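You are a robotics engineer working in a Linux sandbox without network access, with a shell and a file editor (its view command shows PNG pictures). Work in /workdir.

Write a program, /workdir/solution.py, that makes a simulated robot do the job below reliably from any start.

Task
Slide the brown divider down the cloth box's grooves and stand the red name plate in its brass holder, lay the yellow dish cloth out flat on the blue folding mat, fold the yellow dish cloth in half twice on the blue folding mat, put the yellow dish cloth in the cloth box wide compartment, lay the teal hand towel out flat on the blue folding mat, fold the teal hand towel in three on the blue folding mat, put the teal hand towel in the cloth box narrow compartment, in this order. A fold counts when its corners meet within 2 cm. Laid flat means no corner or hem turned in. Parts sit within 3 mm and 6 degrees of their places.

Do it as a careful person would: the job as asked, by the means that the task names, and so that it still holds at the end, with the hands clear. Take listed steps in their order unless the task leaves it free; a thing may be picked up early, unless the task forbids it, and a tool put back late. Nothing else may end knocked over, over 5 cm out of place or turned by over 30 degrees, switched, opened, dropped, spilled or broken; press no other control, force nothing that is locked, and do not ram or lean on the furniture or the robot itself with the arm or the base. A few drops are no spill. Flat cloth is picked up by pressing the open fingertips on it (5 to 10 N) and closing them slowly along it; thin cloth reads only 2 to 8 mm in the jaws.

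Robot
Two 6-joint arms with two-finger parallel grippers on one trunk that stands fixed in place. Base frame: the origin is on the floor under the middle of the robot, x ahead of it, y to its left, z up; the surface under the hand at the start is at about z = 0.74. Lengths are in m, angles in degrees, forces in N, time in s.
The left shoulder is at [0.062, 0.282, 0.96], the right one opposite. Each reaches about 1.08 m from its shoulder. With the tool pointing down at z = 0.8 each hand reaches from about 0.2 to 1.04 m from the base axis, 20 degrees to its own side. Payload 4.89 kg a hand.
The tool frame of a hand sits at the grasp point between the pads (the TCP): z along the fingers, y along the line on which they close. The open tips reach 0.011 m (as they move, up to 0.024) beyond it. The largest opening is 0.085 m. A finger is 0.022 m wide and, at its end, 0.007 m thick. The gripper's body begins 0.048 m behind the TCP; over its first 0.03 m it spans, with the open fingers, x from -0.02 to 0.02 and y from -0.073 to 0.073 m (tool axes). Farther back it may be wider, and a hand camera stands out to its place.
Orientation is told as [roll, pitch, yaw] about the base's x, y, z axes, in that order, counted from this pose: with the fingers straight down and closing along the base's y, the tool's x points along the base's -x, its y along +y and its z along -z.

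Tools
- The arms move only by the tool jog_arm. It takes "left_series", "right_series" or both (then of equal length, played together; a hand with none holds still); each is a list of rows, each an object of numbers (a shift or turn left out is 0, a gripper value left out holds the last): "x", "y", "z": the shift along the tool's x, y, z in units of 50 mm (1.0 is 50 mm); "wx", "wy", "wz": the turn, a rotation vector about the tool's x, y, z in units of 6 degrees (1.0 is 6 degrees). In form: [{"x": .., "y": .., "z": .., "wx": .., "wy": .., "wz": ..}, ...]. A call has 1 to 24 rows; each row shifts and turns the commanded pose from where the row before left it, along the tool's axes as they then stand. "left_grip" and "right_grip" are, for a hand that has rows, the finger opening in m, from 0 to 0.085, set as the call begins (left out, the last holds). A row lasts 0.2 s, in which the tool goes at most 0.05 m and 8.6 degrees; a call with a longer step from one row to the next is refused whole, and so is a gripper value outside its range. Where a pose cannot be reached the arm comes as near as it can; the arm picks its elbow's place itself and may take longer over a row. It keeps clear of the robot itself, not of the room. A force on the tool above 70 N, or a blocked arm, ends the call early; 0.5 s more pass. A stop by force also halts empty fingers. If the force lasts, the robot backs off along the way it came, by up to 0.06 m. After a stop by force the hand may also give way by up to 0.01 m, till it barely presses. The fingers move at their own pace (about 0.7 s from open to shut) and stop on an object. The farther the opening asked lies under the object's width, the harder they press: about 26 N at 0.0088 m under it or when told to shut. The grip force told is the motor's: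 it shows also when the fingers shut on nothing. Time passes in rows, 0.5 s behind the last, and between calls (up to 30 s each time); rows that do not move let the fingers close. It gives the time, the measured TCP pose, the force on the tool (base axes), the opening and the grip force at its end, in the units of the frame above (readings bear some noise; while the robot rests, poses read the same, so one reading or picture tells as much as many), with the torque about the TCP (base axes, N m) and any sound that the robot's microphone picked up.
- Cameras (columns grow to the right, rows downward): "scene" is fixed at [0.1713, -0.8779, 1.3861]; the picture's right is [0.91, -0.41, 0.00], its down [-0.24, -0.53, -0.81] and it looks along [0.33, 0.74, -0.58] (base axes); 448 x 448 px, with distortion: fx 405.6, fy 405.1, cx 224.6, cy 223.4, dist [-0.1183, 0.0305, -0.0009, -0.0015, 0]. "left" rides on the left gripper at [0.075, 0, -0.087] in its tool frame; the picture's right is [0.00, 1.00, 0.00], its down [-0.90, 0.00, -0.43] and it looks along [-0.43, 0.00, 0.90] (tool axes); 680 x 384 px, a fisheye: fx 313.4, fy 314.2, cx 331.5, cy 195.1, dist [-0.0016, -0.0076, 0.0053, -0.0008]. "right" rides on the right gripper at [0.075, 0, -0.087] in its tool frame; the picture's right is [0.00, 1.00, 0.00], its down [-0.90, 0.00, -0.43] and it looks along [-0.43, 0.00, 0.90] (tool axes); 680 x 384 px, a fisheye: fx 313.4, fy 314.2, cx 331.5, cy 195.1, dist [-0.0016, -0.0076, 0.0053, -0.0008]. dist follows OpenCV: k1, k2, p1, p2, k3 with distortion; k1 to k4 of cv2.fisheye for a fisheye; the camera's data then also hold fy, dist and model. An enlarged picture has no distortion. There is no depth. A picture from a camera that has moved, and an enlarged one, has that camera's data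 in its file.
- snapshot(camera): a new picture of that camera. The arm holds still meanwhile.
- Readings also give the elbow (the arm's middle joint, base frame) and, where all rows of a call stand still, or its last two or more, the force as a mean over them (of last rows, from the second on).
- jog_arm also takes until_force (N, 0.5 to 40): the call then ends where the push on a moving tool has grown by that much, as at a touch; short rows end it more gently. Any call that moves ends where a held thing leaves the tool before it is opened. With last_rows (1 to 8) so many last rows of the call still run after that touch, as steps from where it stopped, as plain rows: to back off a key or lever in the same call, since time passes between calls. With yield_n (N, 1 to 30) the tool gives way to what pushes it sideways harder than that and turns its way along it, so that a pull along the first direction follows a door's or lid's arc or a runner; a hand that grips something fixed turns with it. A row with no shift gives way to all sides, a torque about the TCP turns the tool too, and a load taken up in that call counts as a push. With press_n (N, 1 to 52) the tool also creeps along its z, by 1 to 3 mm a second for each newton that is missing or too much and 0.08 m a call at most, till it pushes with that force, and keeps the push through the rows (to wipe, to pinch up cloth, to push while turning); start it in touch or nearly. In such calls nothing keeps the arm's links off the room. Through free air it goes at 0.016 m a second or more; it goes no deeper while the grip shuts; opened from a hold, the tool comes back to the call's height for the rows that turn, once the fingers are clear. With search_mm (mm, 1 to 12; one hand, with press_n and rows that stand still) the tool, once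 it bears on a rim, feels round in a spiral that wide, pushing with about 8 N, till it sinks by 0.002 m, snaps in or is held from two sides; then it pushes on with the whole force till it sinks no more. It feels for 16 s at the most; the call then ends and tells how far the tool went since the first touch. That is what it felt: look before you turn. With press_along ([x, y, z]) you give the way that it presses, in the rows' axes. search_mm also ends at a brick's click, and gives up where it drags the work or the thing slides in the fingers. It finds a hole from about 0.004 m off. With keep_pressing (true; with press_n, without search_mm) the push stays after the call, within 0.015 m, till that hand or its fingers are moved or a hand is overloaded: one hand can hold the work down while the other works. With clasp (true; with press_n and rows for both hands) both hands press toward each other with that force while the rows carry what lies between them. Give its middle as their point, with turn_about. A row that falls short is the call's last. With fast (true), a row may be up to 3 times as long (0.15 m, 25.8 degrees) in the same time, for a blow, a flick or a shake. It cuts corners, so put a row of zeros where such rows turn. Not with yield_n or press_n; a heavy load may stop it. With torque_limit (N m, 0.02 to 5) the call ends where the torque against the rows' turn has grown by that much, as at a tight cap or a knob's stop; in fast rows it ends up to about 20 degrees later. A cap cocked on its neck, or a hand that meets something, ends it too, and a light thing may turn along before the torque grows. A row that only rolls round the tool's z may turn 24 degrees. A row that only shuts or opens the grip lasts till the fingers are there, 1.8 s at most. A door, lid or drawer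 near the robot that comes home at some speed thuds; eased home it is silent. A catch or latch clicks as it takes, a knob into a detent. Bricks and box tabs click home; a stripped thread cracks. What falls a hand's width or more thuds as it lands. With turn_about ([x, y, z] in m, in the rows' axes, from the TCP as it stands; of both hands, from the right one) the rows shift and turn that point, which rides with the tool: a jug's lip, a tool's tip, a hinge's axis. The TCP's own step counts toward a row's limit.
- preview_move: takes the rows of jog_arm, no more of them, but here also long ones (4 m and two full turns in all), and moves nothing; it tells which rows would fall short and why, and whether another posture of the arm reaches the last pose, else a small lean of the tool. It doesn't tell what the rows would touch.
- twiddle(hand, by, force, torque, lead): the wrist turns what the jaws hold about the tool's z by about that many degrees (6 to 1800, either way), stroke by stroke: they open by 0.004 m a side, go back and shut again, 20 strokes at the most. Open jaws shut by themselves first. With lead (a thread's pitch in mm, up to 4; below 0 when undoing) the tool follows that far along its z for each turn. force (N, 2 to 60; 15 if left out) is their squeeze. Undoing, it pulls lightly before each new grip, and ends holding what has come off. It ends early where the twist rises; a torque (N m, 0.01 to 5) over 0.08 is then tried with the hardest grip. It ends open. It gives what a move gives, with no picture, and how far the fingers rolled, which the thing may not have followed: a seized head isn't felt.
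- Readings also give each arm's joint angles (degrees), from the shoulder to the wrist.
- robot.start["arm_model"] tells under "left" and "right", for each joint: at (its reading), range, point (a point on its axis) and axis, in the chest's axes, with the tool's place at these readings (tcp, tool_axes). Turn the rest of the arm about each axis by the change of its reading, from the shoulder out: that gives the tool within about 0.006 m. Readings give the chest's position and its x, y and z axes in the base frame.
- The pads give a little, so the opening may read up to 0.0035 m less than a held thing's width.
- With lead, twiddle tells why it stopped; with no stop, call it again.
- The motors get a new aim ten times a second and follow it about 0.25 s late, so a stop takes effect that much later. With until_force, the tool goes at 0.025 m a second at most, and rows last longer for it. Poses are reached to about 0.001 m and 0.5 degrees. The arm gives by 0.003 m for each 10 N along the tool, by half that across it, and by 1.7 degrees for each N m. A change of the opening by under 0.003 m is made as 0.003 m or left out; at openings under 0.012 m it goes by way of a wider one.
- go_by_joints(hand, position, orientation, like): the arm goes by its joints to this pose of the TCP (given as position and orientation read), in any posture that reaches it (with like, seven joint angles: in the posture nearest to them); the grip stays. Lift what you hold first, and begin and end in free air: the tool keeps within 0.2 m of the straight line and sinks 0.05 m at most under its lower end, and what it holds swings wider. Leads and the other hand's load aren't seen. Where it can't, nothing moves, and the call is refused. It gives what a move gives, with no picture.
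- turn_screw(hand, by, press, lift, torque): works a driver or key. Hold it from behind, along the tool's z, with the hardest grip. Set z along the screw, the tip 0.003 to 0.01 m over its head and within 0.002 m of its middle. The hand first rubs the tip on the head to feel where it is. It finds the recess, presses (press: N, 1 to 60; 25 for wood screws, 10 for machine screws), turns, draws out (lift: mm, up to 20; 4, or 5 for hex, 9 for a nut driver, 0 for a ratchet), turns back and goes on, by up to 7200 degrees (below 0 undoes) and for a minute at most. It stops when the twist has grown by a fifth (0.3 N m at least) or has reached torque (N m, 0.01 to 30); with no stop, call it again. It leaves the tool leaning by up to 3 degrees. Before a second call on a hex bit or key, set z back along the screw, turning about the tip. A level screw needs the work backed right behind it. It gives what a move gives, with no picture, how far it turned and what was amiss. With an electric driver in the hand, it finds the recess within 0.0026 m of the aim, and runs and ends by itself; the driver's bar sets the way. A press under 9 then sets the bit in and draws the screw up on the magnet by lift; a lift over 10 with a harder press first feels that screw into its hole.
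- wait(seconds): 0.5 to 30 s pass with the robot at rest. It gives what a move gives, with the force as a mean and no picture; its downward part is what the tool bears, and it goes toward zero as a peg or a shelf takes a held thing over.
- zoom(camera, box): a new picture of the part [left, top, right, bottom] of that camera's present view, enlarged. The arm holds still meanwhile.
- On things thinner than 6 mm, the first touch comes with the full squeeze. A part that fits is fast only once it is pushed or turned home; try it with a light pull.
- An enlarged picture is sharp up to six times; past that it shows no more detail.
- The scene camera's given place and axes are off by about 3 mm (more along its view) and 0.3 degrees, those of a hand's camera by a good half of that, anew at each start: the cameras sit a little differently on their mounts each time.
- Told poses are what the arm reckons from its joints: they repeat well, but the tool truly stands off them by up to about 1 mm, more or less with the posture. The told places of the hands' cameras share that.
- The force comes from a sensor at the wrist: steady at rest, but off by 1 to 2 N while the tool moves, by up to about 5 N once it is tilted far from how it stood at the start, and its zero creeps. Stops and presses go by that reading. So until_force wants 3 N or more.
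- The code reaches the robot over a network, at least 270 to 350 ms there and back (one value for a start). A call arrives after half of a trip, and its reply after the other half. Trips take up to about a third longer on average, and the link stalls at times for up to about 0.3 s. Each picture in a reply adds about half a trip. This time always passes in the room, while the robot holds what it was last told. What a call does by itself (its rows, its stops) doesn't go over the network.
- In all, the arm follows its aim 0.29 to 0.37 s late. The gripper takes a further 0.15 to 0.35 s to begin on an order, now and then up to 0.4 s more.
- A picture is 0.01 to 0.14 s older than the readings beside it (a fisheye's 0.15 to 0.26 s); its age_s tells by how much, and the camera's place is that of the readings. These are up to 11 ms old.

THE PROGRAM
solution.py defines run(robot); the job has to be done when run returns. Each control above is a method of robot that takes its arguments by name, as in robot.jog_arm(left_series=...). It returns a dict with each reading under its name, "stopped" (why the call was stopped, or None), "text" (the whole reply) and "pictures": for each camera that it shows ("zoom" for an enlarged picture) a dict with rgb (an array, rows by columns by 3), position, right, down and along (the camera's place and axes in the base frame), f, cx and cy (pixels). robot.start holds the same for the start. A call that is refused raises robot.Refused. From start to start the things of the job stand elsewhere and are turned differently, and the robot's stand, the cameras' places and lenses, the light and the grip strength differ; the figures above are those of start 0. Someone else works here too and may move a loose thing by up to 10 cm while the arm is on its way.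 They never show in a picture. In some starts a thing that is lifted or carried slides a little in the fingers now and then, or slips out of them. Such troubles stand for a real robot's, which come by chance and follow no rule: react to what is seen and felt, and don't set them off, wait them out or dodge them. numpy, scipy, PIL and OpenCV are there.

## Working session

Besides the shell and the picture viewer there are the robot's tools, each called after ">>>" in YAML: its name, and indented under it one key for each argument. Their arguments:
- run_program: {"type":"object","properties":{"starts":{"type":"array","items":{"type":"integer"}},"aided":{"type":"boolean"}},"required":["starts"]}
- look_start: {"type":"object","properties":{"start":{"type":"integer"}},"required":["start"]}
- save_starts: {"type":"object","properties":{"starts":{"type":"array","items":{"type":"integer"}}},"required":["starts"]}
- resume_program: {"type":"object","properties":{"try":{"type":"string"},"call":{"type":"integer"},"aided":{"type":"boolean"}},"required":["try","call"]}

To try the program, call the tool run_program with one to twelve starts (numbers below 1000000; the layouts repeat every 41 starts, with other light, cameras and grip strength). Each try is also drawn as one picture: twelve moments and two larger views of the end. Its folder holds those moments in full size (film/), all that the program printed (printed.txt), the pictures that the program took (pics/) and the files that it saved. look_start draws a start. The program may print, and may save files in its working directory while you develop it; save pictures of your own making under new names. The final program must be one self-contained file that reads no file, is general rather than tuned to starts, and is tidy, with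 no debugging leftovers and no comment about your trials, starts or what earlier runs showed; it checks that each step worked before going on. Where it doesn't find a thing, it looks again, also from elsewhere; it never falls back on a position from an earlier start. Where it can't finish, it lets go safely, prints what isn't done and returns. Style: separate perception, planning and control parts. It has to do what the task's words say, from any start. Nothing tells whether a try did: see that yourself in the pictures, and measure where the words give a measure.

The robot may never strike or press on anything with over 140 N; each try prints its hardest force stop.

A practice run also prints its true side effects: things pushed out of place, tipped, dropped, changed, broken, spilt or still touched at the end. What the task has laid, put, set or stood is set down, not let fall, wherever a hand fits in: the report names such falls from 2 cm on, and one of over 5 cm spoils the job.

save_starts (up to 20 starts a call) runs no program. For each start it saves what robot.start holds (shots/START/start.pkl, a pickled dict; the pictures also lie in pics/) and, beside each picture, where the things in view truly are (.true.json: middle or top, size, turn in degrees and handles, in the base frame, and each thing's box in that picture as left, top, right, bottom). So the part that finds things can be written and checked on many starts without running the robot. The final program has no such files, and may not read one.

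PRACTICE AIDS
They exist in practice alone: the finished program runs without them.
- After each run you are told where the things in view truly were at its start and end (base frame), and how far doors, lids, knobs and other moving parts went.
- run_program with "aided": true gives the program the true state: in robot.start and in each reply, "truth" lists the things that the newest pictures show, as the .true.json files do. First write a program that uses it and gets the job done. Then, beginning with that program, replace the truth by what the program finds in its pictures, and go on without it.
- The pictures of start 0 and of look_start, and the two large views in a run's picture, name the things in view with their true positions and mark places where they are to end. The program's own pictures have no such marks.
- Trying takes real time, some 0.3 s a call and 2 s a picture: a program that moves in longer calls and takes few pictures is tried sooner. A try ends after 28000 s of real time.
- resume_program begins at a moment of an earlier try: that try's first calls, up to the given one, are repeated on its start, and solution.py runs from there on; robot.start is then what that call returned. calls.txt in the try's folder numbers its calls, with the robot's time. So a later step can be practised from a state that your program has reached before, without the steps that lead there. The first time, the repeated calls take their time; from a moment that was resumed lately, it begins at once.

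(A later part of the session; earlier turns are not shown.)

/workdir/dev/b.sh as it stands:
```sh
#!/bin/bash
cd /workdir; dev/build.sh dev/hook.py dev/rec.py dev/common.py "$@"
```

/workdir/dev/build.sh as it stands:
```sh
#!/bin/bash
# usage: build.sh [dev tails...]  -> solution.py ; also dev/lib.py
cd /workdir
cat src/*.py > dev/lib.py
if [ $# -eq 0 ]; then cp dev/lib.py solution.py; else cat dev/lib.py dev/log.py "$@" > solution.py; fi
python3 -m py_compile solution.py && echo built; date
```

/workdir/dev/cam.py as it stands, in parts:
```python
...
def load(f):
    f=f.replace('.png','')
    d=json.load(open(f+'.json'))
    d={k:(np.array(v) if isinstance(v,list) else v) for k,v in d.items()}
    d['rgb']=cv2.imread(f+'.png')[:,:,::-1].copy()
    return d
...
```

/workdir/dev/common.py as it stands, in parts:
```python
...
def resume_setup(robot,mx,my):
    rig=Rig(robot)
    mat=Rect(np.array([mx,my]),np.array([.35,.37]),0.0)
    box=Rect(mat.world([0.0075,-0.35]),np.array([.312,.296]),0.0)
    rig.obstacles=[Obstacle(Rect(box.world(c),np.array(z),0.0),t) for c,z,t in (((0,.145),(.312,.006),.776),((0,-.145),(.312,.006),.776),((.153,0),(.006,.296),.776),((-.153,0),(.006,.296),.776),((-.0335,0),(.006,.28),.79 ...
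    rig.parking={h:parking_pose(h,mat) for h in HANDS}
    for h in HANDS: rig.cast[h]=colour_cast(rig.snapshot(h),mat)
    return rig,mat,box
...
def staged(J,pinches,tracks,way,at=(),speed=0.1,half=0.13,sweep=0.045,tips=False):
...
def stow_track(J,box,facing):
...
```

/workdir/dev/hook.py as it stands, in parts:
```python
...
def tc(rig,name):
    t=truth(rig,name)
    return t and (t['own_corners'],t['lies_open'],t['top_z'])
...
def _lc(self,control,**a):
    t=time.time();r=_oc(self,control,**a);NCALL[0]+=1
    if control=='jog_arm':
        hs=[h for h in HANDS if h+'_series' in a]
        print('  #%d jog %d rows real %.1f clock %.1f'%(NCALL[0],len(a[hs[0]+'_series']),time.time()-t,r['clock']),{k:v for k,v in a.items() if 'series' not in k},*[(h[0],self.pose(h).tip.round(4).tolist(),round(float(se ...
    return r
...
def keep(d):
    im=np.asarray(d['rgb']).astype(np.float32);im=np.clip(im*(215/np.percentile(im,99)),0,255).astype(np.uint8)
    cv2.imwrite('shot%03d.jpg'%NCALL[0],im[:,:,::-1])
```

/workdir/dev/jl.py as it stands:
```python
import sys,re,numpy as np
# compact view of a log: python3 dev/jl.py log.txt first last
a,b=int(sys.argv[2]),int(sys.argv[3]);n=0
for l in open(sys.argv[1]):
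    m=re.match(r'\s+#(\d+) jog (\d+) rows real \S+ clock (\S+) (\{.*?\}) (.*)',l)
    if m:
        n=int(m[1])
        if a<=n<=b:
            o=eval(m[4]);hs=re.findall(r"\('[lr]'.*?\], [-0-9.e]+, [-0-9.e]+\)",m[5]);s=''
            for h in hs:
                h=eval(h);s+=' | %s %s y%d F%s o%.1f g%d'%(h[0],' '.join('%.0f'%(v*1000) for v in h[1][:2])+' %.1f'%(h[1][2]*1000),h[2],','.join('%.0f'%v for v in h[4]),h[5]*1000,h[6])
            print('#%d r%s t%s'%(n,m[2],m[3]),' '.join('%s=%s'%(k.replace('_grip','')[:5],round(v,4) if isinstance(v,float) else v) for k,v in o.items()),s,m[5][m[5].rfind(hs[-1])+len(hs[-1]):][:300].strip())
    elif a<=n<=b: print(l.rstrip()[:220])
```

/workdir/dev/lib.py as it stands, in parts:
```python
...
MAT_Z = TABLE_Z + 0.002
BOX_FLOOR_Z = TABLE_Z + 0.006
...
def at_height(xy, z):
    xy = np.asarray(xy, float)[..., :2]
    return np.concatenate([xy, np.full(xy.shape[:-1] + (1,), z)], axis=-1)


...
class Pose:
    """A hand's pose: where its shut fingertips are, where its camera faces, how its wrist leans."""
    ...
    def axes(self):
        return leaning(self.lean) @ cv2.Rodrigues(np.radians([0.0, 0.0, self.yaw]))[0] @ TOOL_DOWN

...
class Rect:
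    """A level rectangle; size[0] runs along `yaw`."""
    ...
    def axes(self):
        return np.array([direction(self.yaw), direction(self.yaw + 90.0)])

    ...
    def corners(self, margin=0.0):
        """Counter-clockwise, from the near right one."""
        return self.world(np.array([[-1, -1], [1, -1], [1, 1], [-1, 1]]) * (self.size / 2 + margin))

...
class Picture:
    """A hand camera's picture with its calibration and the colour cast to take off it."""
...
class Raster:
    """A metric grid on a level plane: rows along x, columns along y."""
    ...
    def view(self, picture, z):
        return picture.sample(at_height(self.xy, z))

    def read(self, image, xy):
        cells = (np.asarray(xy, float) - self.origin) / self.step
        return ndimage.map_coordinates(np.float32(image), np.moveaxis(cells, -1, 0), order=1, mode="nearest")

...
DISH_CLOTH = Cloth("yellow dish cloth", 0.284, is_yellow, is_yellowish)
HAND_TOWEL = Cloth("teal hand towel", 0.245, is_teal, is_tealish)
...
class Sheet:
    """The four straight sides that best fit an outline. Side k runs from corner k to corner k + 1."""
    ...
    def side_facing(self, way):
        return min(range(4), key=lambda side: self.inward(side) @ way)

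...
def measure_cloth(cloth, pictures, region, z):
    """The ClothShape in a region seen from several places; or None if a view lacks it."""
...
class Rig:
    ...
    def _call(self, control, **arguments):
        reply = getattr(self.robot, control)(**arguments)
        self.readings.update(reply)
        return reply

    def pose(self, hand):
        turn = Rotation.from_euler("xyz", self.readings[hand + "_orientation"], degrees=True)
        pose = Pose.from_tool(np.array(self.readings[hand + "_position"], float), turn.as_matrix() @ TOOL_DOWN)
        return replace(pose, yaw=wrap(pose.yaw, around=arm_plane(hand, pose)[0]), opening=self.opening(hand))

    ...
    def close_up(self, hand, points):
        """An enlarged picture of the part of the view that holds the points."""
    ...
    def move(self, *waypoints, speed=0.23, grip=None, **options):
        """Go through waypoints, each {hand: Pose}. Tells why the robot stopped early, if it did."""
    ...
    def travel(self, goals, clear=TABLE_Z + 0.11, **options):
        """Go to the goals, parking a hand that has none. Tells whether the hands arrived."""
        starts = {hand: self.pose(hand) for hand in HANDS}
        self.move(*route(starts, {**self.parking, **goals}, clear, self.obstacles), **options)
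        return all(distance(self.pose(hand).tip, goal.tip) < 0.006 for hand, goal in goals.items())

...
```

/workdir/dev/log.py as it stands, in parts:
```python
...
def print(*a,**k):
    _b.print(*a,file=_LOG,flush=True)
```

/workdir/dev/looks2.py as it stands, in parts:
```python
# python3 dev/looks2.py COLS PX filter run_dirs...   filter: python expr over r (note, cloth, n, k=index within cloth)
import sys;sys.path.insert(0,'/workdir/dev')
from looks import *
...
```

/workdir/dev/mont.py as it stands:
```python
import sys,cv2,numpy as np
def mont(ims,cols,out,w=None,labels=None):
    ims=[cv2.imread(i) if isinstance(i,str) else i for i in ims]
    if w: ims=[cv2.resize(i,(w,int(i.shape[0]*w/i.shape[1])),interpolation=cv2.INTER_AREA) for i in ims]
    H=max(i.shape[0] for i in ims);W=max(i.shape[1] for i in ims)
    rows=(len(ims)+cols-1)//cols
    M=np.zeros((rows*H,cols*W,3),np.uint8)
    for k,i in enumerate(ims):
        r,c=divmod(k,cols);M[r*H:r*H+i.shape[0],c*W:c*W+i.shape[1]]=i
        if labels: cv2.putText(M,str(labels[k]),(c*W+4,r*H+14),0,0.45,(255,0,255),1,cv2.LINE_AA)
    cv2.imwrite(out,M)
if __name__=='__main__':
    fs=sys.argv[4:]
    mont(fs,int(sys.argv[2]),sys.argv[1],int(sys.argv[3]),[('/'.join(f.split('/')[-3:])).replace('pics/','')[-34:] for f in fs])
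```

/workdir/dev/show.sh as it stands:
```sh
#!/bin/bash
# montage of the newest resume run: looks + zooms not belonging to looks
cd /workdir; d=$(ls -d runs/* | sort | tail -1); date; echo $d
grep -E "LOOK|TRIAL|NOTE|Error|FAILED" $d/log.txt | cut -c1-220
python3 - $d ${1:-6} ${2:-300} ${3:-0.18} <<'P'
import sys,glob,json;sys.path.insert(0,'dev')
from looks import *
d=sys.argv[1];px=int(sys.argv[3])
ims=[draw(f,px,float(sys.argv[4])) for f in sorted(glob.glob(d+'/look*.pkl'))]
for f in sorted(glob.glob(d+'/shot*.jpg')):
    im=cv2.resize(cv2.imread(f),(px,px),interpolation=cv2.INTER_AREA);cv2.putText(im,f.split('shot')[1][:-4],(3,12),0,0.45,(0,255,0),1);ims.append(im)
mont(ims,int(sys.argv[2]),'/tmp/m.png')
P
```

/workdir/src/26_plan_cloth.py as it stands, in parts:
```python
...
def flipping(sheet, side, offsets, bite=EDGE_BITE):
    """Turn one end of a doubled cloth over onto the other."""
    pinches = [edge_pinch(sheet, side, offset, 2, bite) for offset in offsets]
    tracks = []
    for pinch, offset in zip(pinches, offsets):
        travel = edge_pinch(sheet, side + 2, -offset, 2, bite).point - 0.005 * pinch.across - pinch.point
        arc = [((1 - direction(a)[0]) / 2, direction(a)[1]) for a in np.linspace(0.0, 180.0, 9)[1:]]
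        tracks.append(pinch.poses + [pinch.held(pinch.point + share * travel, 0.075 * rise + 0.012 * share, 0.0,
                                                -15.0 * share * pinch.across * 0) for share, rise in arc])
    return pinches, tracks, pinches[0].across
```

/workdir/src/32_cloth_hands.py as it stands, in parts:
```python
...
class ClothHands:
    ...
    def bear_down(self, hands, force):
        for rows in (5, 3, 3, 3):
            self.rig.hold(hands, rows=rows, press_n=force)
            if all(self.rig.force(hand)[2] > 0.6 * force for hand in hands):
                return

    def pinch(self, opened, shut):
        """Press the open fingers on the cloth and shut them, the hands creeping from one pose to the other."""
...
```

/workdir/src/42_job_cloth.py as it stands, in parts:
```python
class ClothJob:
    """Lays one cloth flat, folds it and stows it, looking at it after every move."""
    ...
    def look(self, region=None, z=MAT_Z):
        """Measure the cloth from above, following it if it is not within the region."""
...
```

```bash
cd /workdir && dev/show.sh 5 300; d=$(ls -d runs/* | sort | tail -1); python3 dev/jl.py $d/log.txt 10 32 | cut -c1-170
```

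```text
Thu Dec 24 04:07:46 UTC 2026
runs/027_start17
LOOK 0 y call 9 area 0.508 len [286. 141. 289. 144.] cd [0. 7. 6. 1.] sd [1. 5. 1. 1.] ([[0.822, -0.069, 0.743], [0.538, -0.067, 0.746], [0.545, -0.067, 0.743], [0.828, -0.103, 0.743]], 0.51, 0.765)
LOOK 1 y call 38 area 0.260 len [141. 156. 151. 137.] cd [ 1. 12.  8.  9.] sd [5. 7. 3. 1.] ([[0.822, -0.069, 0.743], [0.8, -0.065, 0.762], [0.793, -0.061, 0.754], [0.829, -0.103, 0.743]], 0.27, 0.763)
#10 r16 t134.5 left=0.055 right=0.055  | l 550 -91 748.3 y-91 F1,0,1 o55.1 g0 | r 549 -186 750.2 y89 F0,-0,0 o55.1 g0 
#11 r5 t136.5 press=5.0  | l 550 -91 744.1 y-91 F2,0,1 o55.1 g0 | r 549 -184 742.1 y89 F-0,-0,0 o55.1 g0 
#12 r3 t138.1 press=5.0  | l 550 -92 742.1 y-91 F0,0,2 o55.1 g0 | r 550 -184 739.9 y89 F0,-2,6 o55.6 g0 
#13 r3 t139.7 press=5.0  | l 550 -92 741.7 y-91 F-0,0,4 o55.1 g0 | r 550 -184 740.0 y89 F0,-2,5 o55.6 g1 
#14 r2 t141.8 left=0.0445 right=0.0445 press=5.0  | l 558 -92 742.6 y-91 F0,-0,8 o44.7 g0 | r 556 -185 741.7 y89 F1,2,9 o45.5 g1 
#15 r2 t143.9 left=0.034 right=0.034 press=5.0  | l 562 -92 744.5 y-91 F-1,-0,7 o34.3 g0 | r 561 -185 743.8 y89 F1,3,9 o32.5 g1 
#16 r2 t145.4 left=0.0235 right=0.0235 press=5.0  | l 568 -92 745.1 y-90 F-1,-2,7 o22.1 g0 | r 565 -186 744.2 y89 F-2,2,9 o23.1 g1 
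#17 r2 t147.7 left=0.013 right=0.013 press=5.0  | l 573 -92 745.5 y-91 F-2,-1,6 o12.5 g0 | r 572 -187 744.7 y89 F-2,1,4 o12.7 g0 
#18 r2 t153.9 left=0.0 right=0.0 press=5.0  | l 573 -91 745.6 y-91 F-2,0,5 o3.9 g3 | r 572 -187 744.8 y89 F-2,-0,5 o6.8 g9 
#21 r6 t157.1   | l 636 -90 813.0 y-91 F-0,0,0 o2.3 g32 | r 635 -186 812.5 y89 F0,0,0 o6.0 g5 
#24 r4 t159.9   | l 712 -89 818.6 y-91 F-0,0,0 o2.3 g32 | r 712 -184 818.7 y88 F-0,-0,0 o6.0 g6 
#26 r6 t162.6   | l 775 -88 756.4 y-90 F0,0,4 o2.3 g32 | r 775 -183 755.6 y89 F1,-0,3 o6.0 g6 
#30 r1 t165.9 left=0.0243 right=0.028  | l 773 -88 754.6 y-90 F0,1,1 o24.4 g0 | r 775 -183 754.4 y89 F-0,-0,0 o28.1 g0 
#31 r3 t167.6   | l 818 -89 759.7 y-90 F0,0,0 o24.4 g0 | r 820 -183 759.8 y89 F-0,-0,1 o28.1 g0 
#32 r15 t171.7   | l 470 171 998.3 y0 F1,-0,-0 o24.4 g0 | r 722 -148 1067.9 y0 F0,-0,-0 o28.1 g0 
```

View /tmp/m.png

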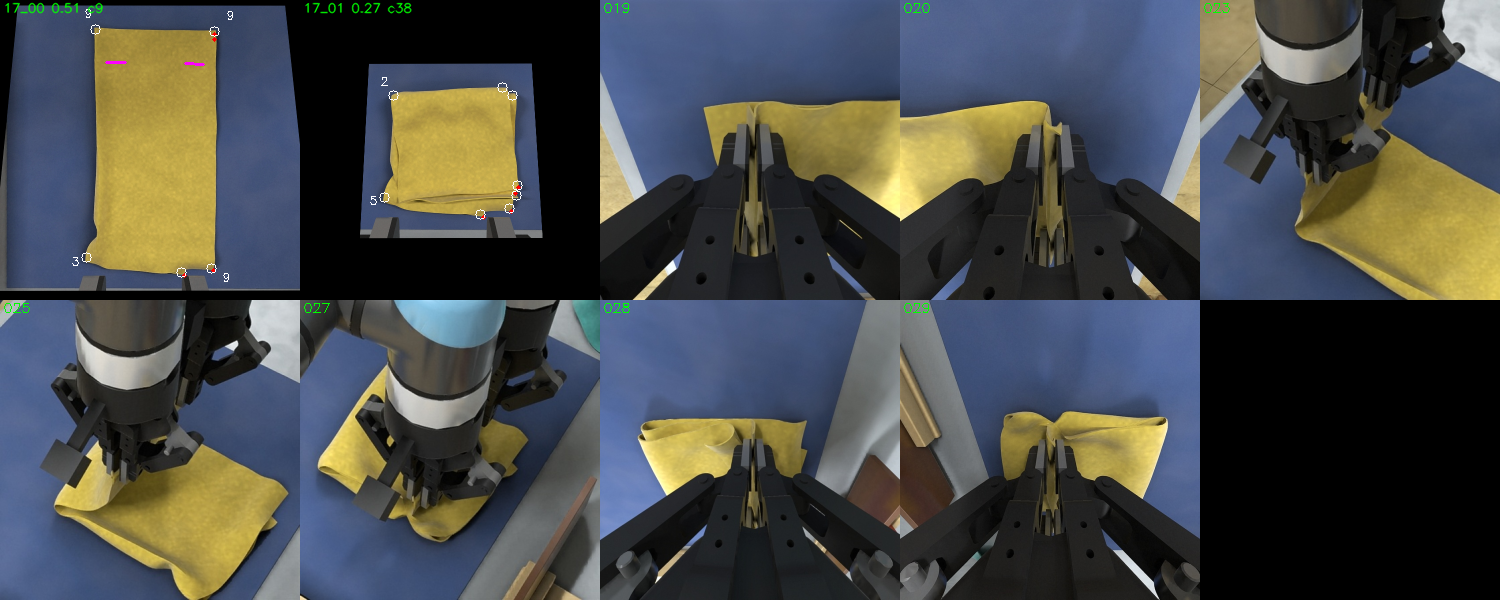

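```bash
cd /workdir && ls runs/027_start17/pics | grep zoom.png | tr '\n' ' '; cat > dev/rect.py <<'P'
import sys,json,cv2,numpy as np
sys.path.insert(0,'/workdir/dev')
from lib import *
from mont import mont
def loadpic(f):
    d=json.load(open(f[:-4]+'.json'));d['rgb']=cv2.imread(f)[:,:,::-1].copy();return Picture(d)
def rectified(p,x0,x1,y0,y1,z,step=0.0005,grid=0.02):
    r=Raster([[x0,y0],[x1,y1]],step);im=r.view(p,z);im=np.clip(im*(225/np.percentile(im,99.5)),0,255).astype(np.uint8)[:,:,::-1].copy()
    if grid:
        for x in np.arange(np.ceil(x0/grid)*grid,x1,grid):
            k=int((x-x0)/step);im[k,::4]=(255,255,255);cv2.putText(im,'%d'%round(x*1000),(0,k-1),0,0.35,(0,255,0),1)
        for y in np.arange(np.ceil(y0/grid)*grid,y1,grid):
            k=int((y-y0)/step);im[::4,k]=(255,255,255);cv2.putText(im,'%d'%round(y*1000),(k,10),0,0.3,(0,255,0),1)
    return im
P
python3 - <<'P'
import sys,glob;sys.path.insert(0,'/workdir/dev')
from rect import *
fs=sorted(glob.glob('runs/027_start17/pics/*zoom.png'))
mont([rectified(loadpic(f),0.65,0.85,-0.24,-0.04,0.75) for f in fs[-5:-2]],3,'/tmp/m.png')
P
```

```text
091_zoom.png 096_zoom.png 098_zoom.png 101_zoom.png 114_zoom.png 115_zoom.png 118_zoom.png 120_zoom.png 122_zoom.png 123_zoom.png 124_zoom.png 130_zoom.png 132_zoom.png 135_zoom.png 
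```

View /tmp/m.png

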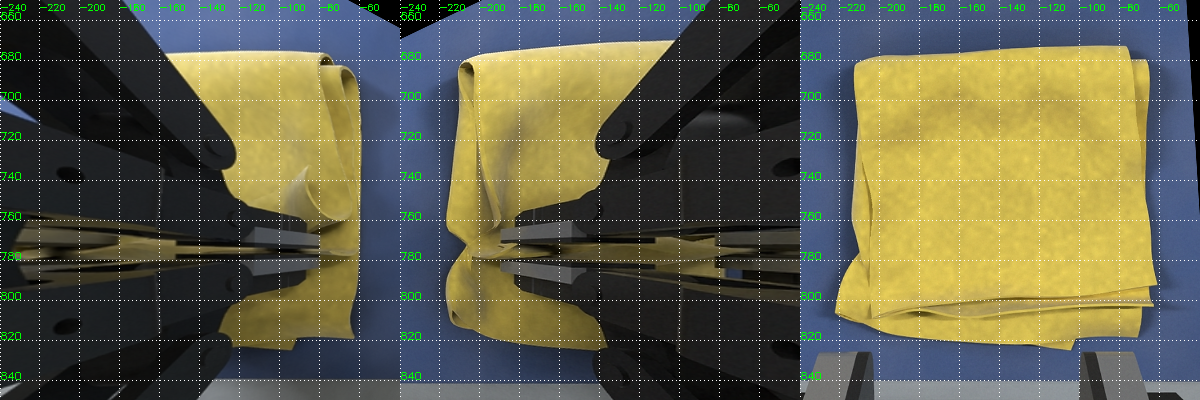

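```bash
cd /workdir && python3 - <<'P'
s=open('src/26_plan_cloth.py').read()
s=s.replace(".point - 0.005 * pinch.across - pinch.point",".point + 0.019 * pinch.across - pinch.point").replace("""0.075 * rise + 0.012 * share, 0.0,
                                                -15.0 * share * pinch.across * 0) for share""","0.075 * rise + 0.017 * share) for share")
open('src/26_plan_cloth.py','w').write(s)
s=open('dev/hook.py').read()
s=s.replace("r[h+'_opening'],r[h+'_grasp_force'])","r[h+'_opening'],r[h+'_grasp_force'],round(float(np.array(r[h+'_ft_torque'])@self.pose(h).axes[:,0]),3))")
open('dev/hook.py','w').write(s)
P
cat dev/jl.py
cat > dev/t14.py <<'P'
@guarded
def run(robot):
    rig,mat,box=resume_setup(robot,0.67,-0.13)
    J=ClothJob(rig,mat,DISH_CLOTH);H=J.hands
    near=lambda: J.look(Rect(J.site.centre,np.array([.3,.3]),0.0).corners(0.02))
    near();sheet=Sheet(J.shape.outline)
    p,t,w=flipping(sheet,sheet.side_facing([-1,0]),(-0.047,0.047))
    for tr in t:
        tr[0].lean=-1.7*w;tr[1].lean=-4.0*w
    staged(J,p,t,w,tips=True)
    near()
    comp,p,t=stow_track(J,box,[-1,0])
    t[0][0].lean=-3.0*w;t[0][1].lean=-5.0*w
    staged(J,p,t,w,at=(6,8),tips=True,sweep=0)
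    J.look(comp.corners(0.02),BOX_FLOOR_Z)
P
dev/b.sh dev/t14.py
```

```text
import sys,re,numpy as np
# compact view of a log: python3 dev/jl.py log.txt first last
a,b=int(sys.argv[2]),int(sys.argv[3]);n=0
for l in open(sys.argv[1]):
    m=re.match(r'\s+#(\d+) jog (\d+) rows real \S+ clock (\S+) (\{.*?\}) (.*)',l)
    if m:
        n=int(m[1])
        if a<=n<=b:
            o=eval(m[4]);hs=re.findall(r"\('[lr]'.*?\], [-0-9.e]+, [-0-9.e]+\)",m[5]);s=''
            for h in hs:
                h=eval(h);s+=' | %s %s y%d F%s o%.1f g%d'%(h[0],' '.join('%.0f'%(v*1000) for v in h[1][:2])+' %.1f'%(h[1][2]*1000),h[2],','.join('%.0f'%v for v in h[4]),h[5]*1000,h[6])
            print('#%d r%s t%s'%(n,m[2],m[3]),' '.join('%s=%s'%(k.replace('_grip','')[:5],round(v,4) if isinstance(v,float) else v) for k,v in o.items()),s,m[5][m[5].rfind(hs[-1])+len(hs[-1]):][:300].strip())
    elif a<=n<=b: print(l.rstrip()[:220])
built
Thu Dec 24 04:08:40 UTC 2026
```

>>> resume_program:
  try: "runs/023_start17"
  call: 71
  aided: true

```text
start 17: the program ran to its end; ended at 217 s after 61 calls; force stops 0; side effects: none; picture: runs/028_start17/film.png
truly, at the start (base frame, m): brown divider middle [0.89, -0.248, 0.768], turned -91.0 degrees; red name plate middle [0.95, -0.248, 0.781], turned -91.0 degrees; yellow dish cloth middle [0.609, 0.177, 0.758], its own corners [[0.587, 0.185, 0.741], [0.597, 0.119, 0.741], [0.644, 0.171, 0.741], [0.604, 0.275, 0.742]], 25% lying open; blue folding mat top [0.67, -0.13, 0.742], turned -90.0 degrees; cloth box wide compartment top [0.737, -0.48, 0.746], turned -90.0 degrees; teal hand towel middle [0.86, 0.166, 0.755], its own corners [[0.894, 0.255, 0.765], [0.931, 0.177, 0.741], [0.938, 0.064, 0.741], [0.764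, 0.152, 0.741]], 38% lying open; cloth box narrow compartment top [0.583, -0.48, 0.746], turned -90.0 degrees; cloth box middle [0.685, -0.48, 0.758], turned -90.0 degrees
truly, at the end (base frame, m): brown divider middle [0.89, -0.248, 0.768], turned -91.0 degrees; red name plate middle [0.95, -0.248, 0.781], turned -91.0 degrees; yellow dish cloth middle [0.745, -0.504, 0.753], its own corners [[0.674, -0.443, 0.747], [0.682, -0.425, 0.76], [0.675, -0.451, 0.766], [0.707, -0.429, 0.748]], 25% lying open; blue folding mat top [0.67, -0.13, 0.742], turned -90.0 degrees; cloth box wide compartment top [0.738, -0.48, 0.746], turned -90.0 degrees; teal hand towel middle [0.86, 0.166, 0.755], its own corners [[0.894, 0.255, 0.765], [0.931, 0.177, 0.741], [0.938, 0.064, 0.741], [0.764, 0.152, 0.741]], 38% lying open; cloth box narrow compartment top [0.584, -0.48, 0.746], turned -90.0 degrees; cloth box middle [0.685, -0.48, 0.758], turned -90.0 degrees; slotted rest middle [0.92, -0.248, 0.749], turned -91.0 degrees
```

```bash
cd /workdir && dev/show.sh 5 300; d=$(ls -d runs/* | sort | tail -1); grep press_n $d/log.txt | cut -c1-330 | sed 's/real.*press_n//' | head -22
```

```text
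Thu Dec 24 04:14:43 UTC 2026
runs/028_start17
LOOK 0 y call 9 area 0.502 len [285. 140. 286. 143.] cd [1. 7. 5. 1.] sd [2. 4. 2. 1.] ([[0.822, -0.069, 0.743], [0.538, -0.067, 0.746], [0.545, -0.067, 0.743], [0.828, -0.103, 0.743]], 0.51, 0.765)
LOOK 1 y call 35 area 0.265 len [145. 152. 156. 140.] cd [-1. 21.  3.  9.] sd [13. 13.  4.  3.] ([[0.821, -0.069, 0.743], [0.838, -0.065, 0.756], [0.814, -0.065, 0.763], [0.829, -0.102, 0.743]], 0.27, 0.764)
NOTE stow
LOOK 2 y call 61 area 0.295 len [151. 144. 179. 153.] cd [ 3.  5. 15. 14.] sd [5. 6. 7. 9.] ([[0.674, -0.443, 0.747], [0.682, -0.425, 0.76], [0.675, -0.451, 0.766], [0.707, -0.429, 0.748]], 0.25, 0.779)
  #11 jog 5 rows ': 5.0} ('l', [0.5518, -0.0914, 0.742], -90.9, [-1.3, 6.0], [1.2, 0.7, 1.4], 0.0551, 0.0, 0.16) ('r', [0.5512, -0.1835, 0.741], 88.8, [-2.0, -6.2], [-0.2, -0.5, 0.4], 0.0551, 0.0, 0.029)  
  #12 jog 3 rows ': 5.0} ('l', [0.5517, -0.0914, 0.7409], -90.9, [-1.5, 6.0], [0.5, 0.7, 4.4], 0.0551, 0.5, 0.03) ('r', [0.5516, -0.1835, 0.7398], 88.8, [-1.9, -6.1], [-0.2, -0.4, 7.6], 0.0556, 1.4, -0.197)  
  #13 jog 2 rows ': 5.0} ('l', [0.5577, -0.0914, 0.7423], -90.9, [-2.3, 5.7], [-1.6, 0.7, 6.5], 0.0447, 0.6, -0.2) ('r', [0.5538, -0.1838, 0.7414], 89.1, [-2.0, -6.0], [-6.7, 2.9, 9.4], 0.0455, 3.6, -0.175)  
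  #14 jog 2 rows ': 5.0} ('l', [0.5629, -0.0918, 0.7437], -91.2, [-2.8, 6.0], [-2.4, 1.5, 8.5], 0.0343, 1.5, -0.041) ('r', [0.5613, -0.186, 0.7432], 88.8, [-2.9, -5.9], [-7.3, 2.8, 8.8], 0.0348, 3.9, -0.275)  
  #15 jog 2 rows ': 5.0} ('l', [0.5694, -0.0921, 0.7445], -91.2, [-3.4, 6.4], [-1.5, 0.9, 6.4], 0.0221, 0.9, 0.032) ('r', [0.5681, -0.1869, 0.7439], 89.2, [-3.7, -6.0], [-5.6, 0.3, 6.3], 0.0231, 1.9, -0.106)  
  #16 jog 2 rows ': 5.0} ('l', [0.5743, -0.0925, 0.7451], -90.9, [-3.9, 6.2], [-3.3, -0.8, 5.7], 0.0125, 0.4, -0.039) ('r', [0.5729, -0.1864, 0.7439], 89.2, [-4.4, -5.6], [-1.8, -0.1, 2.9], 0.0133, 0.0, 0.035)  
  #17 jog 2 rows ': 5.0} ('l', [0.5748, -0.0929, 0.7453], -91.0, [-3.9, 6.2], [-1.3, -2.4, 5.3], 0.0047, 6.2, 0.013) ('r', [0.5731, -0.1857, 0.7443], 89.1, [-4.4, -5.8], [-1.2, 0.7, 3.9], 0.0044, 32.4, 0.063)  
  #37 jog 5 rows ': 5.0} ('r', [0.7083, -0.1376, 0.7451], -85.3, [-3.2, 0.2], [0.2, -0.1, 0.5], 0.0556, 0.0, 0.037)  
  #38 jog 3 rows ': 5.0} ('r', [0.7086, -0.1379, 0.7401], -85.3, [-3.2, 0.2], [0.5, -0.1, 0.7], 0.0556, 0.0, 0.069)  
  #39 jog 3 rows ': 5.0} ('r', [0.7085, -0.1377, 0.7394], -85.3, [-3.1, 0.1], [-0.4, -0.6, 5.8], 0.0556, 1.3, 0.177)  
  #40 jog 1 rows ': 5.0} ('r', [0.7124, -0.1372, 0.7413], -85.2, [-3.6, -0.0], [-2.6, -1.2, 8.1], 0.0455, 1.9, 0.146)  
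  #41 jog 2 rows ': 5.0} ('r', [0.7178, -0.1368, 0.7427], -85.1, [-4.2, 0.2], [-2.4, 0.2, 8.5], 0.0328, 1.9, 0.019)  
  #42 jog 2 rows ': 5.0} ('r', [0.7231, -0.1365, 0.7434], -85.1, [-4.3, 0.1], [-2.9, 0.2, 6.6], 0.0231, 1.7, 0.035)  
  #43 jog 2 rows ': 5.0} ('r', [0.7287, -0.1362, 0.7442], -85.1, [-4.6, 0.0], [-3.9, -1.4, 6.4], 0.0133, 5.7, 0.032)  
  #44 jog 2 rows ': 5.0} ('r', [0.7297, -0.1365, 0.7444], -85.2, [-4.8, -0.0], [-1.3, -0.5, 4.6], 0.0109, 32.4, -0.023)  
```

View /tmp/m.png

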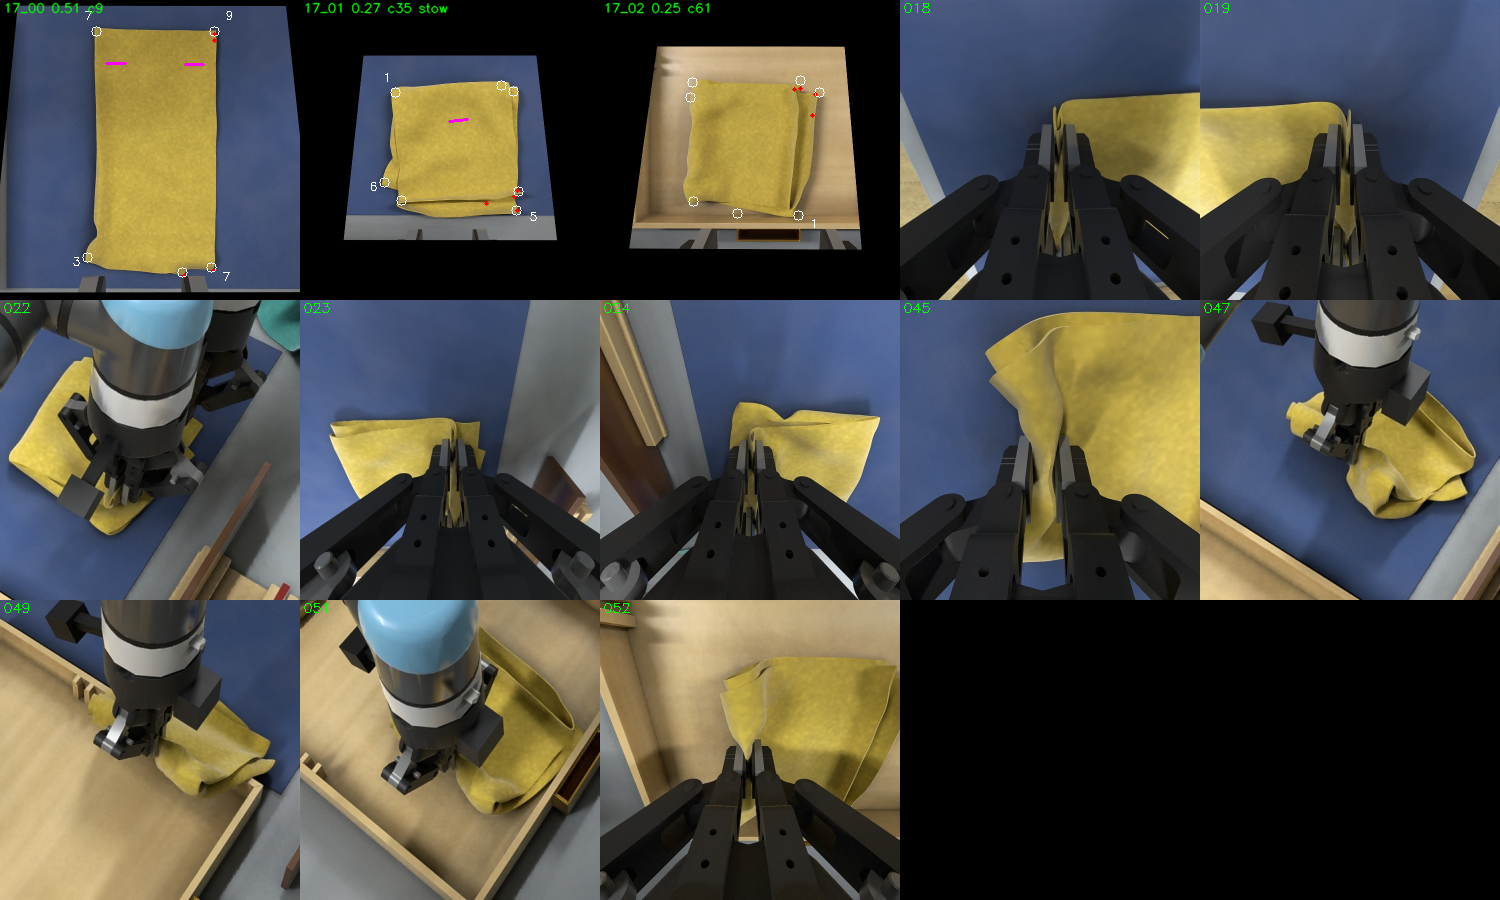

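```bash
cd /workdir && cat dev/looks.py | head -40; cat > dev/big.py <<'P'
import sys;sys.path.insert(0,'/workdir/dev')
from looks import *
import pickle
def big(f,px=420):
    r=pickle.load(open(f,'rb'))
    pics=[Picture({**p,'rgb':cv2.imdecode(np.frombuffer(p['rgb'],np.uint8),1)},r['cast']) for p in r['pics']]
    cloth=DISH_CLOTH if r['cloth'][0]=='y' else HAND_TOWEL
    sh=measure_cloth(cloth,pics,r['frame'],r['z'])
    out=[]
    for p in pics[:2]:
        im=sh.raster.view(p,r['z']);out.append(np.clip(im*(235/np.percentile(im,99.5)),0,255).astype(np.uint8)[:,:,::-1])
    out.append(cv2.applyColorMap(np.uint8(np.clip(sh.heights/0.03,0,1)*255),cv2.COLORMAP_JET))
    s=px/max(out[0].shape)
    return [cv2.resize(np.ascontiguousarray(i),None,fx=s,fy=s) for i in out]
if __name__=='__main__':
    mont(sum([big(f,int(sys.argv[2])) for f in sys.argv[3:]],[]),int(sys.argv[1]),'/tmp/m.png')
P
python3 dev/big.py 3 400 runs/028_start17/look_01.pkl runs/028_start17/look_02.pkl
```

```text
import sys,glob,pickle;sys.path.insert(0,'/workdir/dev')
from lib import *
from mont import mont
def load_look(f):
    r=pickle.load(open(f,'rb'))
    for d in r['pics']:
        if isinstance(d['rgb'],bytes): d['rgb']=cv2.imdecode(np.frombuffer(d['rgb'],np.uint8),1)
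    r['P']=[Picture(d,r['cast']) for d in r['pics']]
    r['cl']=DISH_CLOTH if r['cloth'][0]=='y' else HAND_TOWEL
    return r
def draw(f,px=300,half=0.22,height=False,centre=None):
    r=load_look(f);z=r.get('z',MAT_Z)
    sh=measure_cloth(r['cl'],r['P'],r['frame'],z)
    c=(r['frame'].min(0)+r['frame'].max(0))/2 if centre is None else centre
    if half is None: half=np.ptp(r['frame'],axis=0).max()/2
    ra=Raster([c-half,c+half-1e-6],2*half/px/2)
    im=ra.view(r['P'][0],z)
    im=np.clip(im*(200/np.percentile(im,99)),0,255).astype(np.uint8)[:,:,::-1]
    if height and sh is not None:
        H=sh.raster.read(sh.heights,ra.xy);M=sh.raster.read(sh.mask,ra.xy)>.5
        im=np.where(M[...,None],cv2.applyColorMap(np.clip((H+0.004)/height*255,0,255).astype(np.uint8),cv2.COLORMAP_TURBO),im)
    im=cv2.resize(im,(px,px),interpolation=cv2.INTER_AREA)
    q=lambda p:tuple(int(v) for v in ((np.array(p[:2])-ra.origin)/ra.step/2)[::-1])
    if r['truth']:
        for p in r['truth']['own_corners']: cv2.circle(im,q(p),2,(0,0,255),-1)
    if sh is not None:
      for v in sh.vertices:
        cv2.circle(im,q(v.point),5,(255,255,255),1)
        if v.cornerness>0.05: cv2.putText(im,'%d'%min(9,v.cornerness*10),q(v.point-0.02*v.inward),0,0.4,(255,255,255),1)
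    for p,d in r['pinches']: cv2.line(im,q(p-0.011*d),q(p+0.011*d),(255,0,255),2)
    lab=f.split('start')[1].replace('/look','').replace('.pkl','')+(' %.2f'%r['truth']['lies_open'] if r['truth'] else '')+' c%d'%r['call']+' '+r.get('note','')
    cv2.putText(im,lab,(3,12),0,0.42,(0,255,0),1,cv2.LINE_AA)
    return im
if __name__=='__main__':
    cols=int(sys.argv[1]);px=int(sys.argv[2]);ims=[]
    for g in sys.argv[3:]:
        ims+= [draw(f,px) for f in sorted(glob.glob(g if g.endswith('pkl') else g+'/look*.pkl'))]
        if not g.endswith('pkl'):
            while len(ims)%cols: ims.append(np.zeros((px,px,3),np.uint8))
    mont(ims,cols,'/tmp/m.png')
```

View /tmp/m.png

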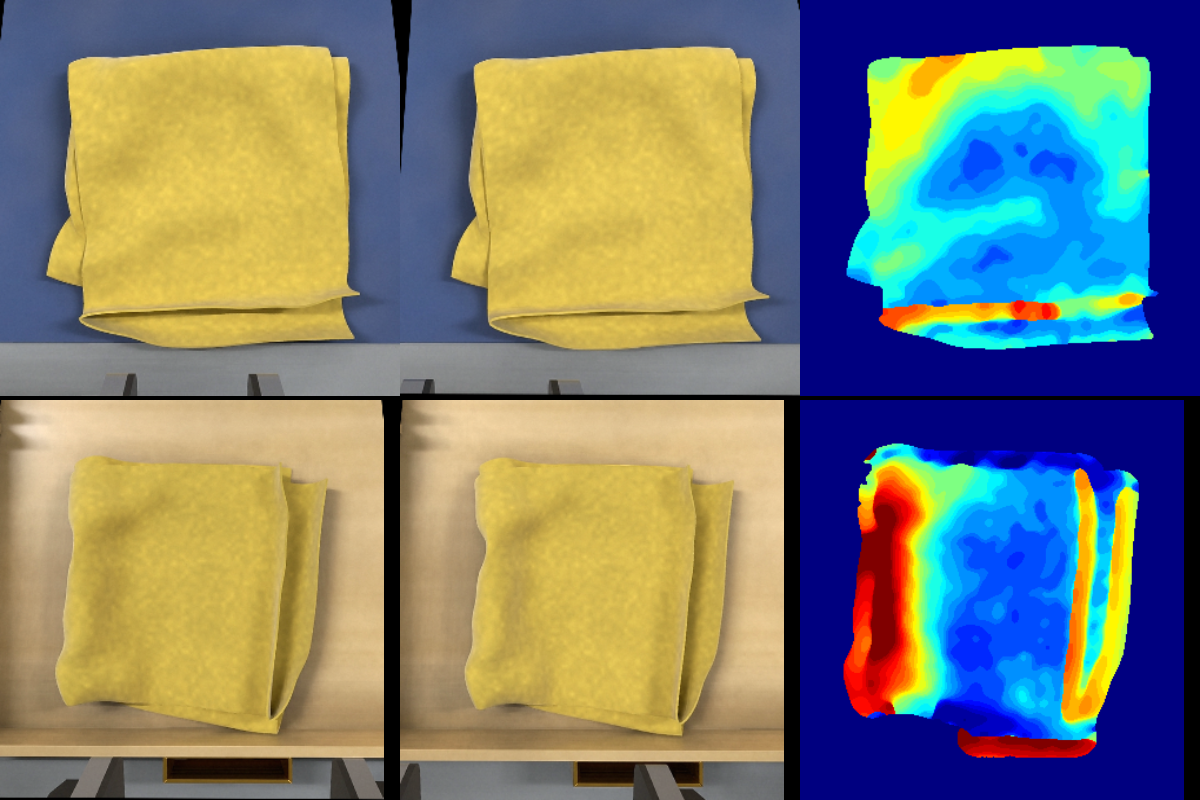

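```bash
cd /workdir && cat > dev/t15.py <<'P'
@guarded
def run(robot):
    rig,mat,box=resume_setup(robot,0.67,-0.13)
    J=ClothJob(rig,mat,DISH_CLOTH);H=J.hands
    def see(t):
        keep(rig.close_up('right',at_height(Rect(np.array([.815,-.12]),np.array([.09,.15]),0.0).corners(),0.75)).data);print('TRIAL',t,tc(rig,'yellow'))
    P=lambda x,y,z:{'right':Pose(np.array([x,y,MAT_Z+z]),-90.0)}
    home=P(0.815,-0.14,0.06)
    rig.travel(home,grip=0.0);see('start')
    rig._call('wait',seconds=8);see('waited')
    rig.move(P(0.79,-0.078,0.06),P(0.79,-0.078,0.008));rig.move(P(0.825,-0.078,0.008),speed=0.05);see('on hem')
    rig.move(P(0.825,-0.078,0.06),home);see('after wipe')
    rig.move(P(0.79,-0.078,0.06),P(0.79,-0.078,0.008));rig.move(P(0.82,-0.078,0.008),speed=0.05);H.bear_down(['right'],5.0);rig._call('wait',seconds=5);see('pressed')
    rig.move(P(0.82,-0.078,0.06),home);see('after press')
    rig.move(P(0.79,-0.19,0.06),P(0.79,-0.19,0.008));rig.move(P(0.83,-0.19,0.008),speed=0.05)
    rig.move(P(0.83,-0.19,0.06),home);see('after spine wipe')
P
dev/b.sh dev/t15.py
```

```text
built
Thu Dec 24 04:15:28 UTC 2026
```

>>> resume_program:
  try: "runs/028_start17"
  call: 106
  aided: true

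```text
start 17: the program ran to its end; ended at 217 s after 22 calls; force stops 0; side effects: none; picture: runs/029_start17/film.png
truly, at the start (base frame, m): brown divider middle [0.89, -0.248, 0.768], turned -91.0 degrees; red name plate middle [0.95, -0.248, 0.781], turned -91.0 degrees; yellow dish cloth middle [0.609, 0.177, 0.758], its own corners [[0.587, 0.185, 0.741], [0.597, 0.119, 0.741], [0.644, 0.171, 0.741], [0.604, 0.275, 0.742]], 25% lying open; blue folding mat top [0.67, -0.13, 0.742], turned -90.0 degrees; cloth box wide compartment top [0.737, -0.48, 0.746], turned -90.0 degrees; teal hand towel middle [0.86, 0.166, 0.755], its own corners [[0.894, 0.255, 0.765], [0.931, 0.177, 0.741], [0.938, 0.064, 0.741], [0.764, 0.152, 0.741]], 38% lying open; cloth box narrow compartment top [0.583, -0.48, 0.746], turned -90.0 degrees; cloth box middle [0.685, -0.48, 0.758], turned -90.0 degrees
truly, at the end (base frame, m): brown divider middle [0.89, -0.248, 0.768], turned -91.0 degrees; red name plate middle [0.95, -0.248, 0.781], turned -91.0 degrees; yellow dish cloth middle [0.766, -0.14, 0.747], its own corners [[0.821, -0.069, 0.743], [0.839, -0.065, 0.755], [0.826, -0.061, 0.755], [0.829, -0.102, 0.743]], 28% lying open; blue folding mat top [0.67, -0.13, 0.742], turned -90.0 degrees; cloth box wide compartment top [0.737, -0.48, 0.746], turned -90.0 degrees; teal hand towel middle [0.86, 0.166, 0.755], its own corners [[0.894, 0.255, 0.765], [0.931, 0.177, 0.741], [0.938, 0.064, 0.741], [0.764, 0.152, 0.741]], 38% lying open; cloth box narrow compartment top [0.583, -0.48, 0.746], turned -90.0 degrees; slotted rest middle [0.92, -0.248, 0.749], turned -91.0 degrees; cloth box middle [0.685, -0.48, 0.758], turned -90.0 degrees
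```

```bash
cd /workdir && dev/show.sh 4 330
```

```text
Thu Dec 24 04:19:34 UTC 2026
runs/029_start17
TRIAL start ([[0.821, -0.069, 0.743], [0.838, -0.065, 0.756], [0.814, -0.065, 0.763], [0.829, -0.102, 0.743]], 0.27, 0.764)
TRIAL waited ([[0.821, -0.069, 0.743], [0.838, -0.065, 0.756], [0.814, -0.065, 0.763], [0.829, -0.102, 0.743]], 0.27, 0.764)
TRIAL on hem ([[0.821, -0.069, 0.743], [0.838, -0.065, 0.756], [0.829, -0.064, 0.749], [0.829, -0.102, 0.743]], 0.27, 0.763)
TRIAL after wipe ([[0.821, -0.069, 0.743], [0.838, -0.065, 0.756], [0.821, -0.062, 0.761], [0.829, -0.102, 0.743]], 0.27, 0.762)
TRIAL pressed ([[0.821, -0.069, 0.742], [0.838, -0.066, 0.756], [0.829, -0.062, 0.744], [0.829, -0.102, 0.743]], 0.28, 0.763)
TRIAL after press ([[0.821, -0.069, 0.743], [0.839, -0.065, 0.756], [0.825, -0.062, 0.756], [0.829, -0.102, 0.743]], 0.28, 0.763)
TRIAL after spine wipe ([[0.821, -0.069, 0.743], [0.839, -0.065, 0.755], [0.826, -0.061, 0.755], [0.829, -0.102, 0.743]], 0.28, 0.761)
```

View /tmp/m.png

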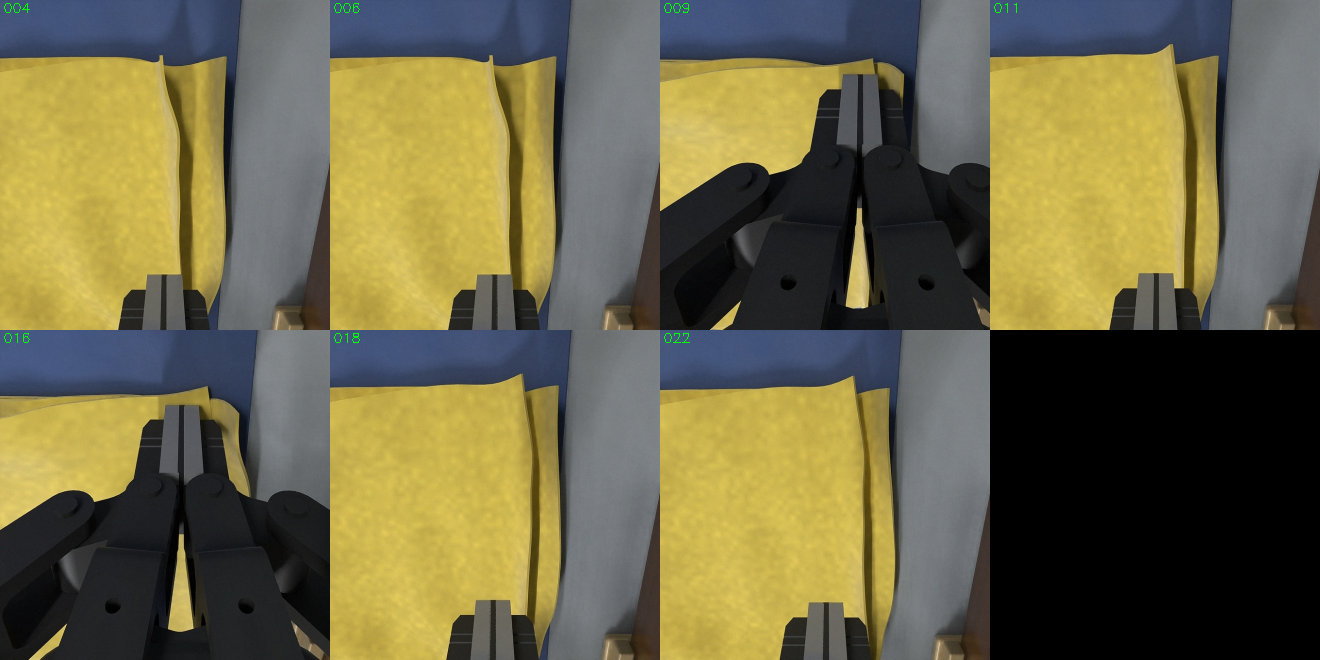

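```bash
cd /workdir && cat dev/looks2.py; grep -hE "LOOK" runs/020_start*/log.txt | awk '$7>0.86' | wc -l
```

```text
# python3 dev/looks2.py COLS PX filter run_dirs...   filter: python expr over r (note, cloth, n, k=index within cloth)
import sys;sys.path.insert(0,'/workdir/dev')
from looks import *
from multiprocessing import Pool
def job(a): return draw(a[0],a[1],half=a[2]) if a[0] else np.zeros((a[1],a[1],3),np.uint8)
if __name__=='__main__':
    import os
    cols=int(sys.argv[1]);px=int(sys.argv[2]);fs=[];half=float(os.environ.get('HALF',0.2))
    for d in sys.argv[4:]:
        prev=''
        for f in sorted(glob.glob(d+'/look*.pkl')):
            r=pickle.load(open(f,'rb'))
            if eval(sys.argv[3],dict(note=r['note'],c=r['cloth'][0],n=r['n'],prev=prev)): fs.append(f)
            prev=r['note']
        while len(fs)%cols and not os.environ.get('FLOW'): fs.append(None)
    with Pool(2) as p: ims=p.map(job,[(f,px,half) for f in fs])
    mont(ims,cols,'/tmp/m.png')
16
```

```bash
cd /workdir && sed -i "s/prev=prev))/prev=prev,op=r['truth']['lies_open'] if r['truth'] else 0))/" dev/looks2.py && FLOW=1 HALF=0.175 python3 dev/looks2.py 7 220 "op>0.8" runs/020_start*
```

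```text
(no output)
```

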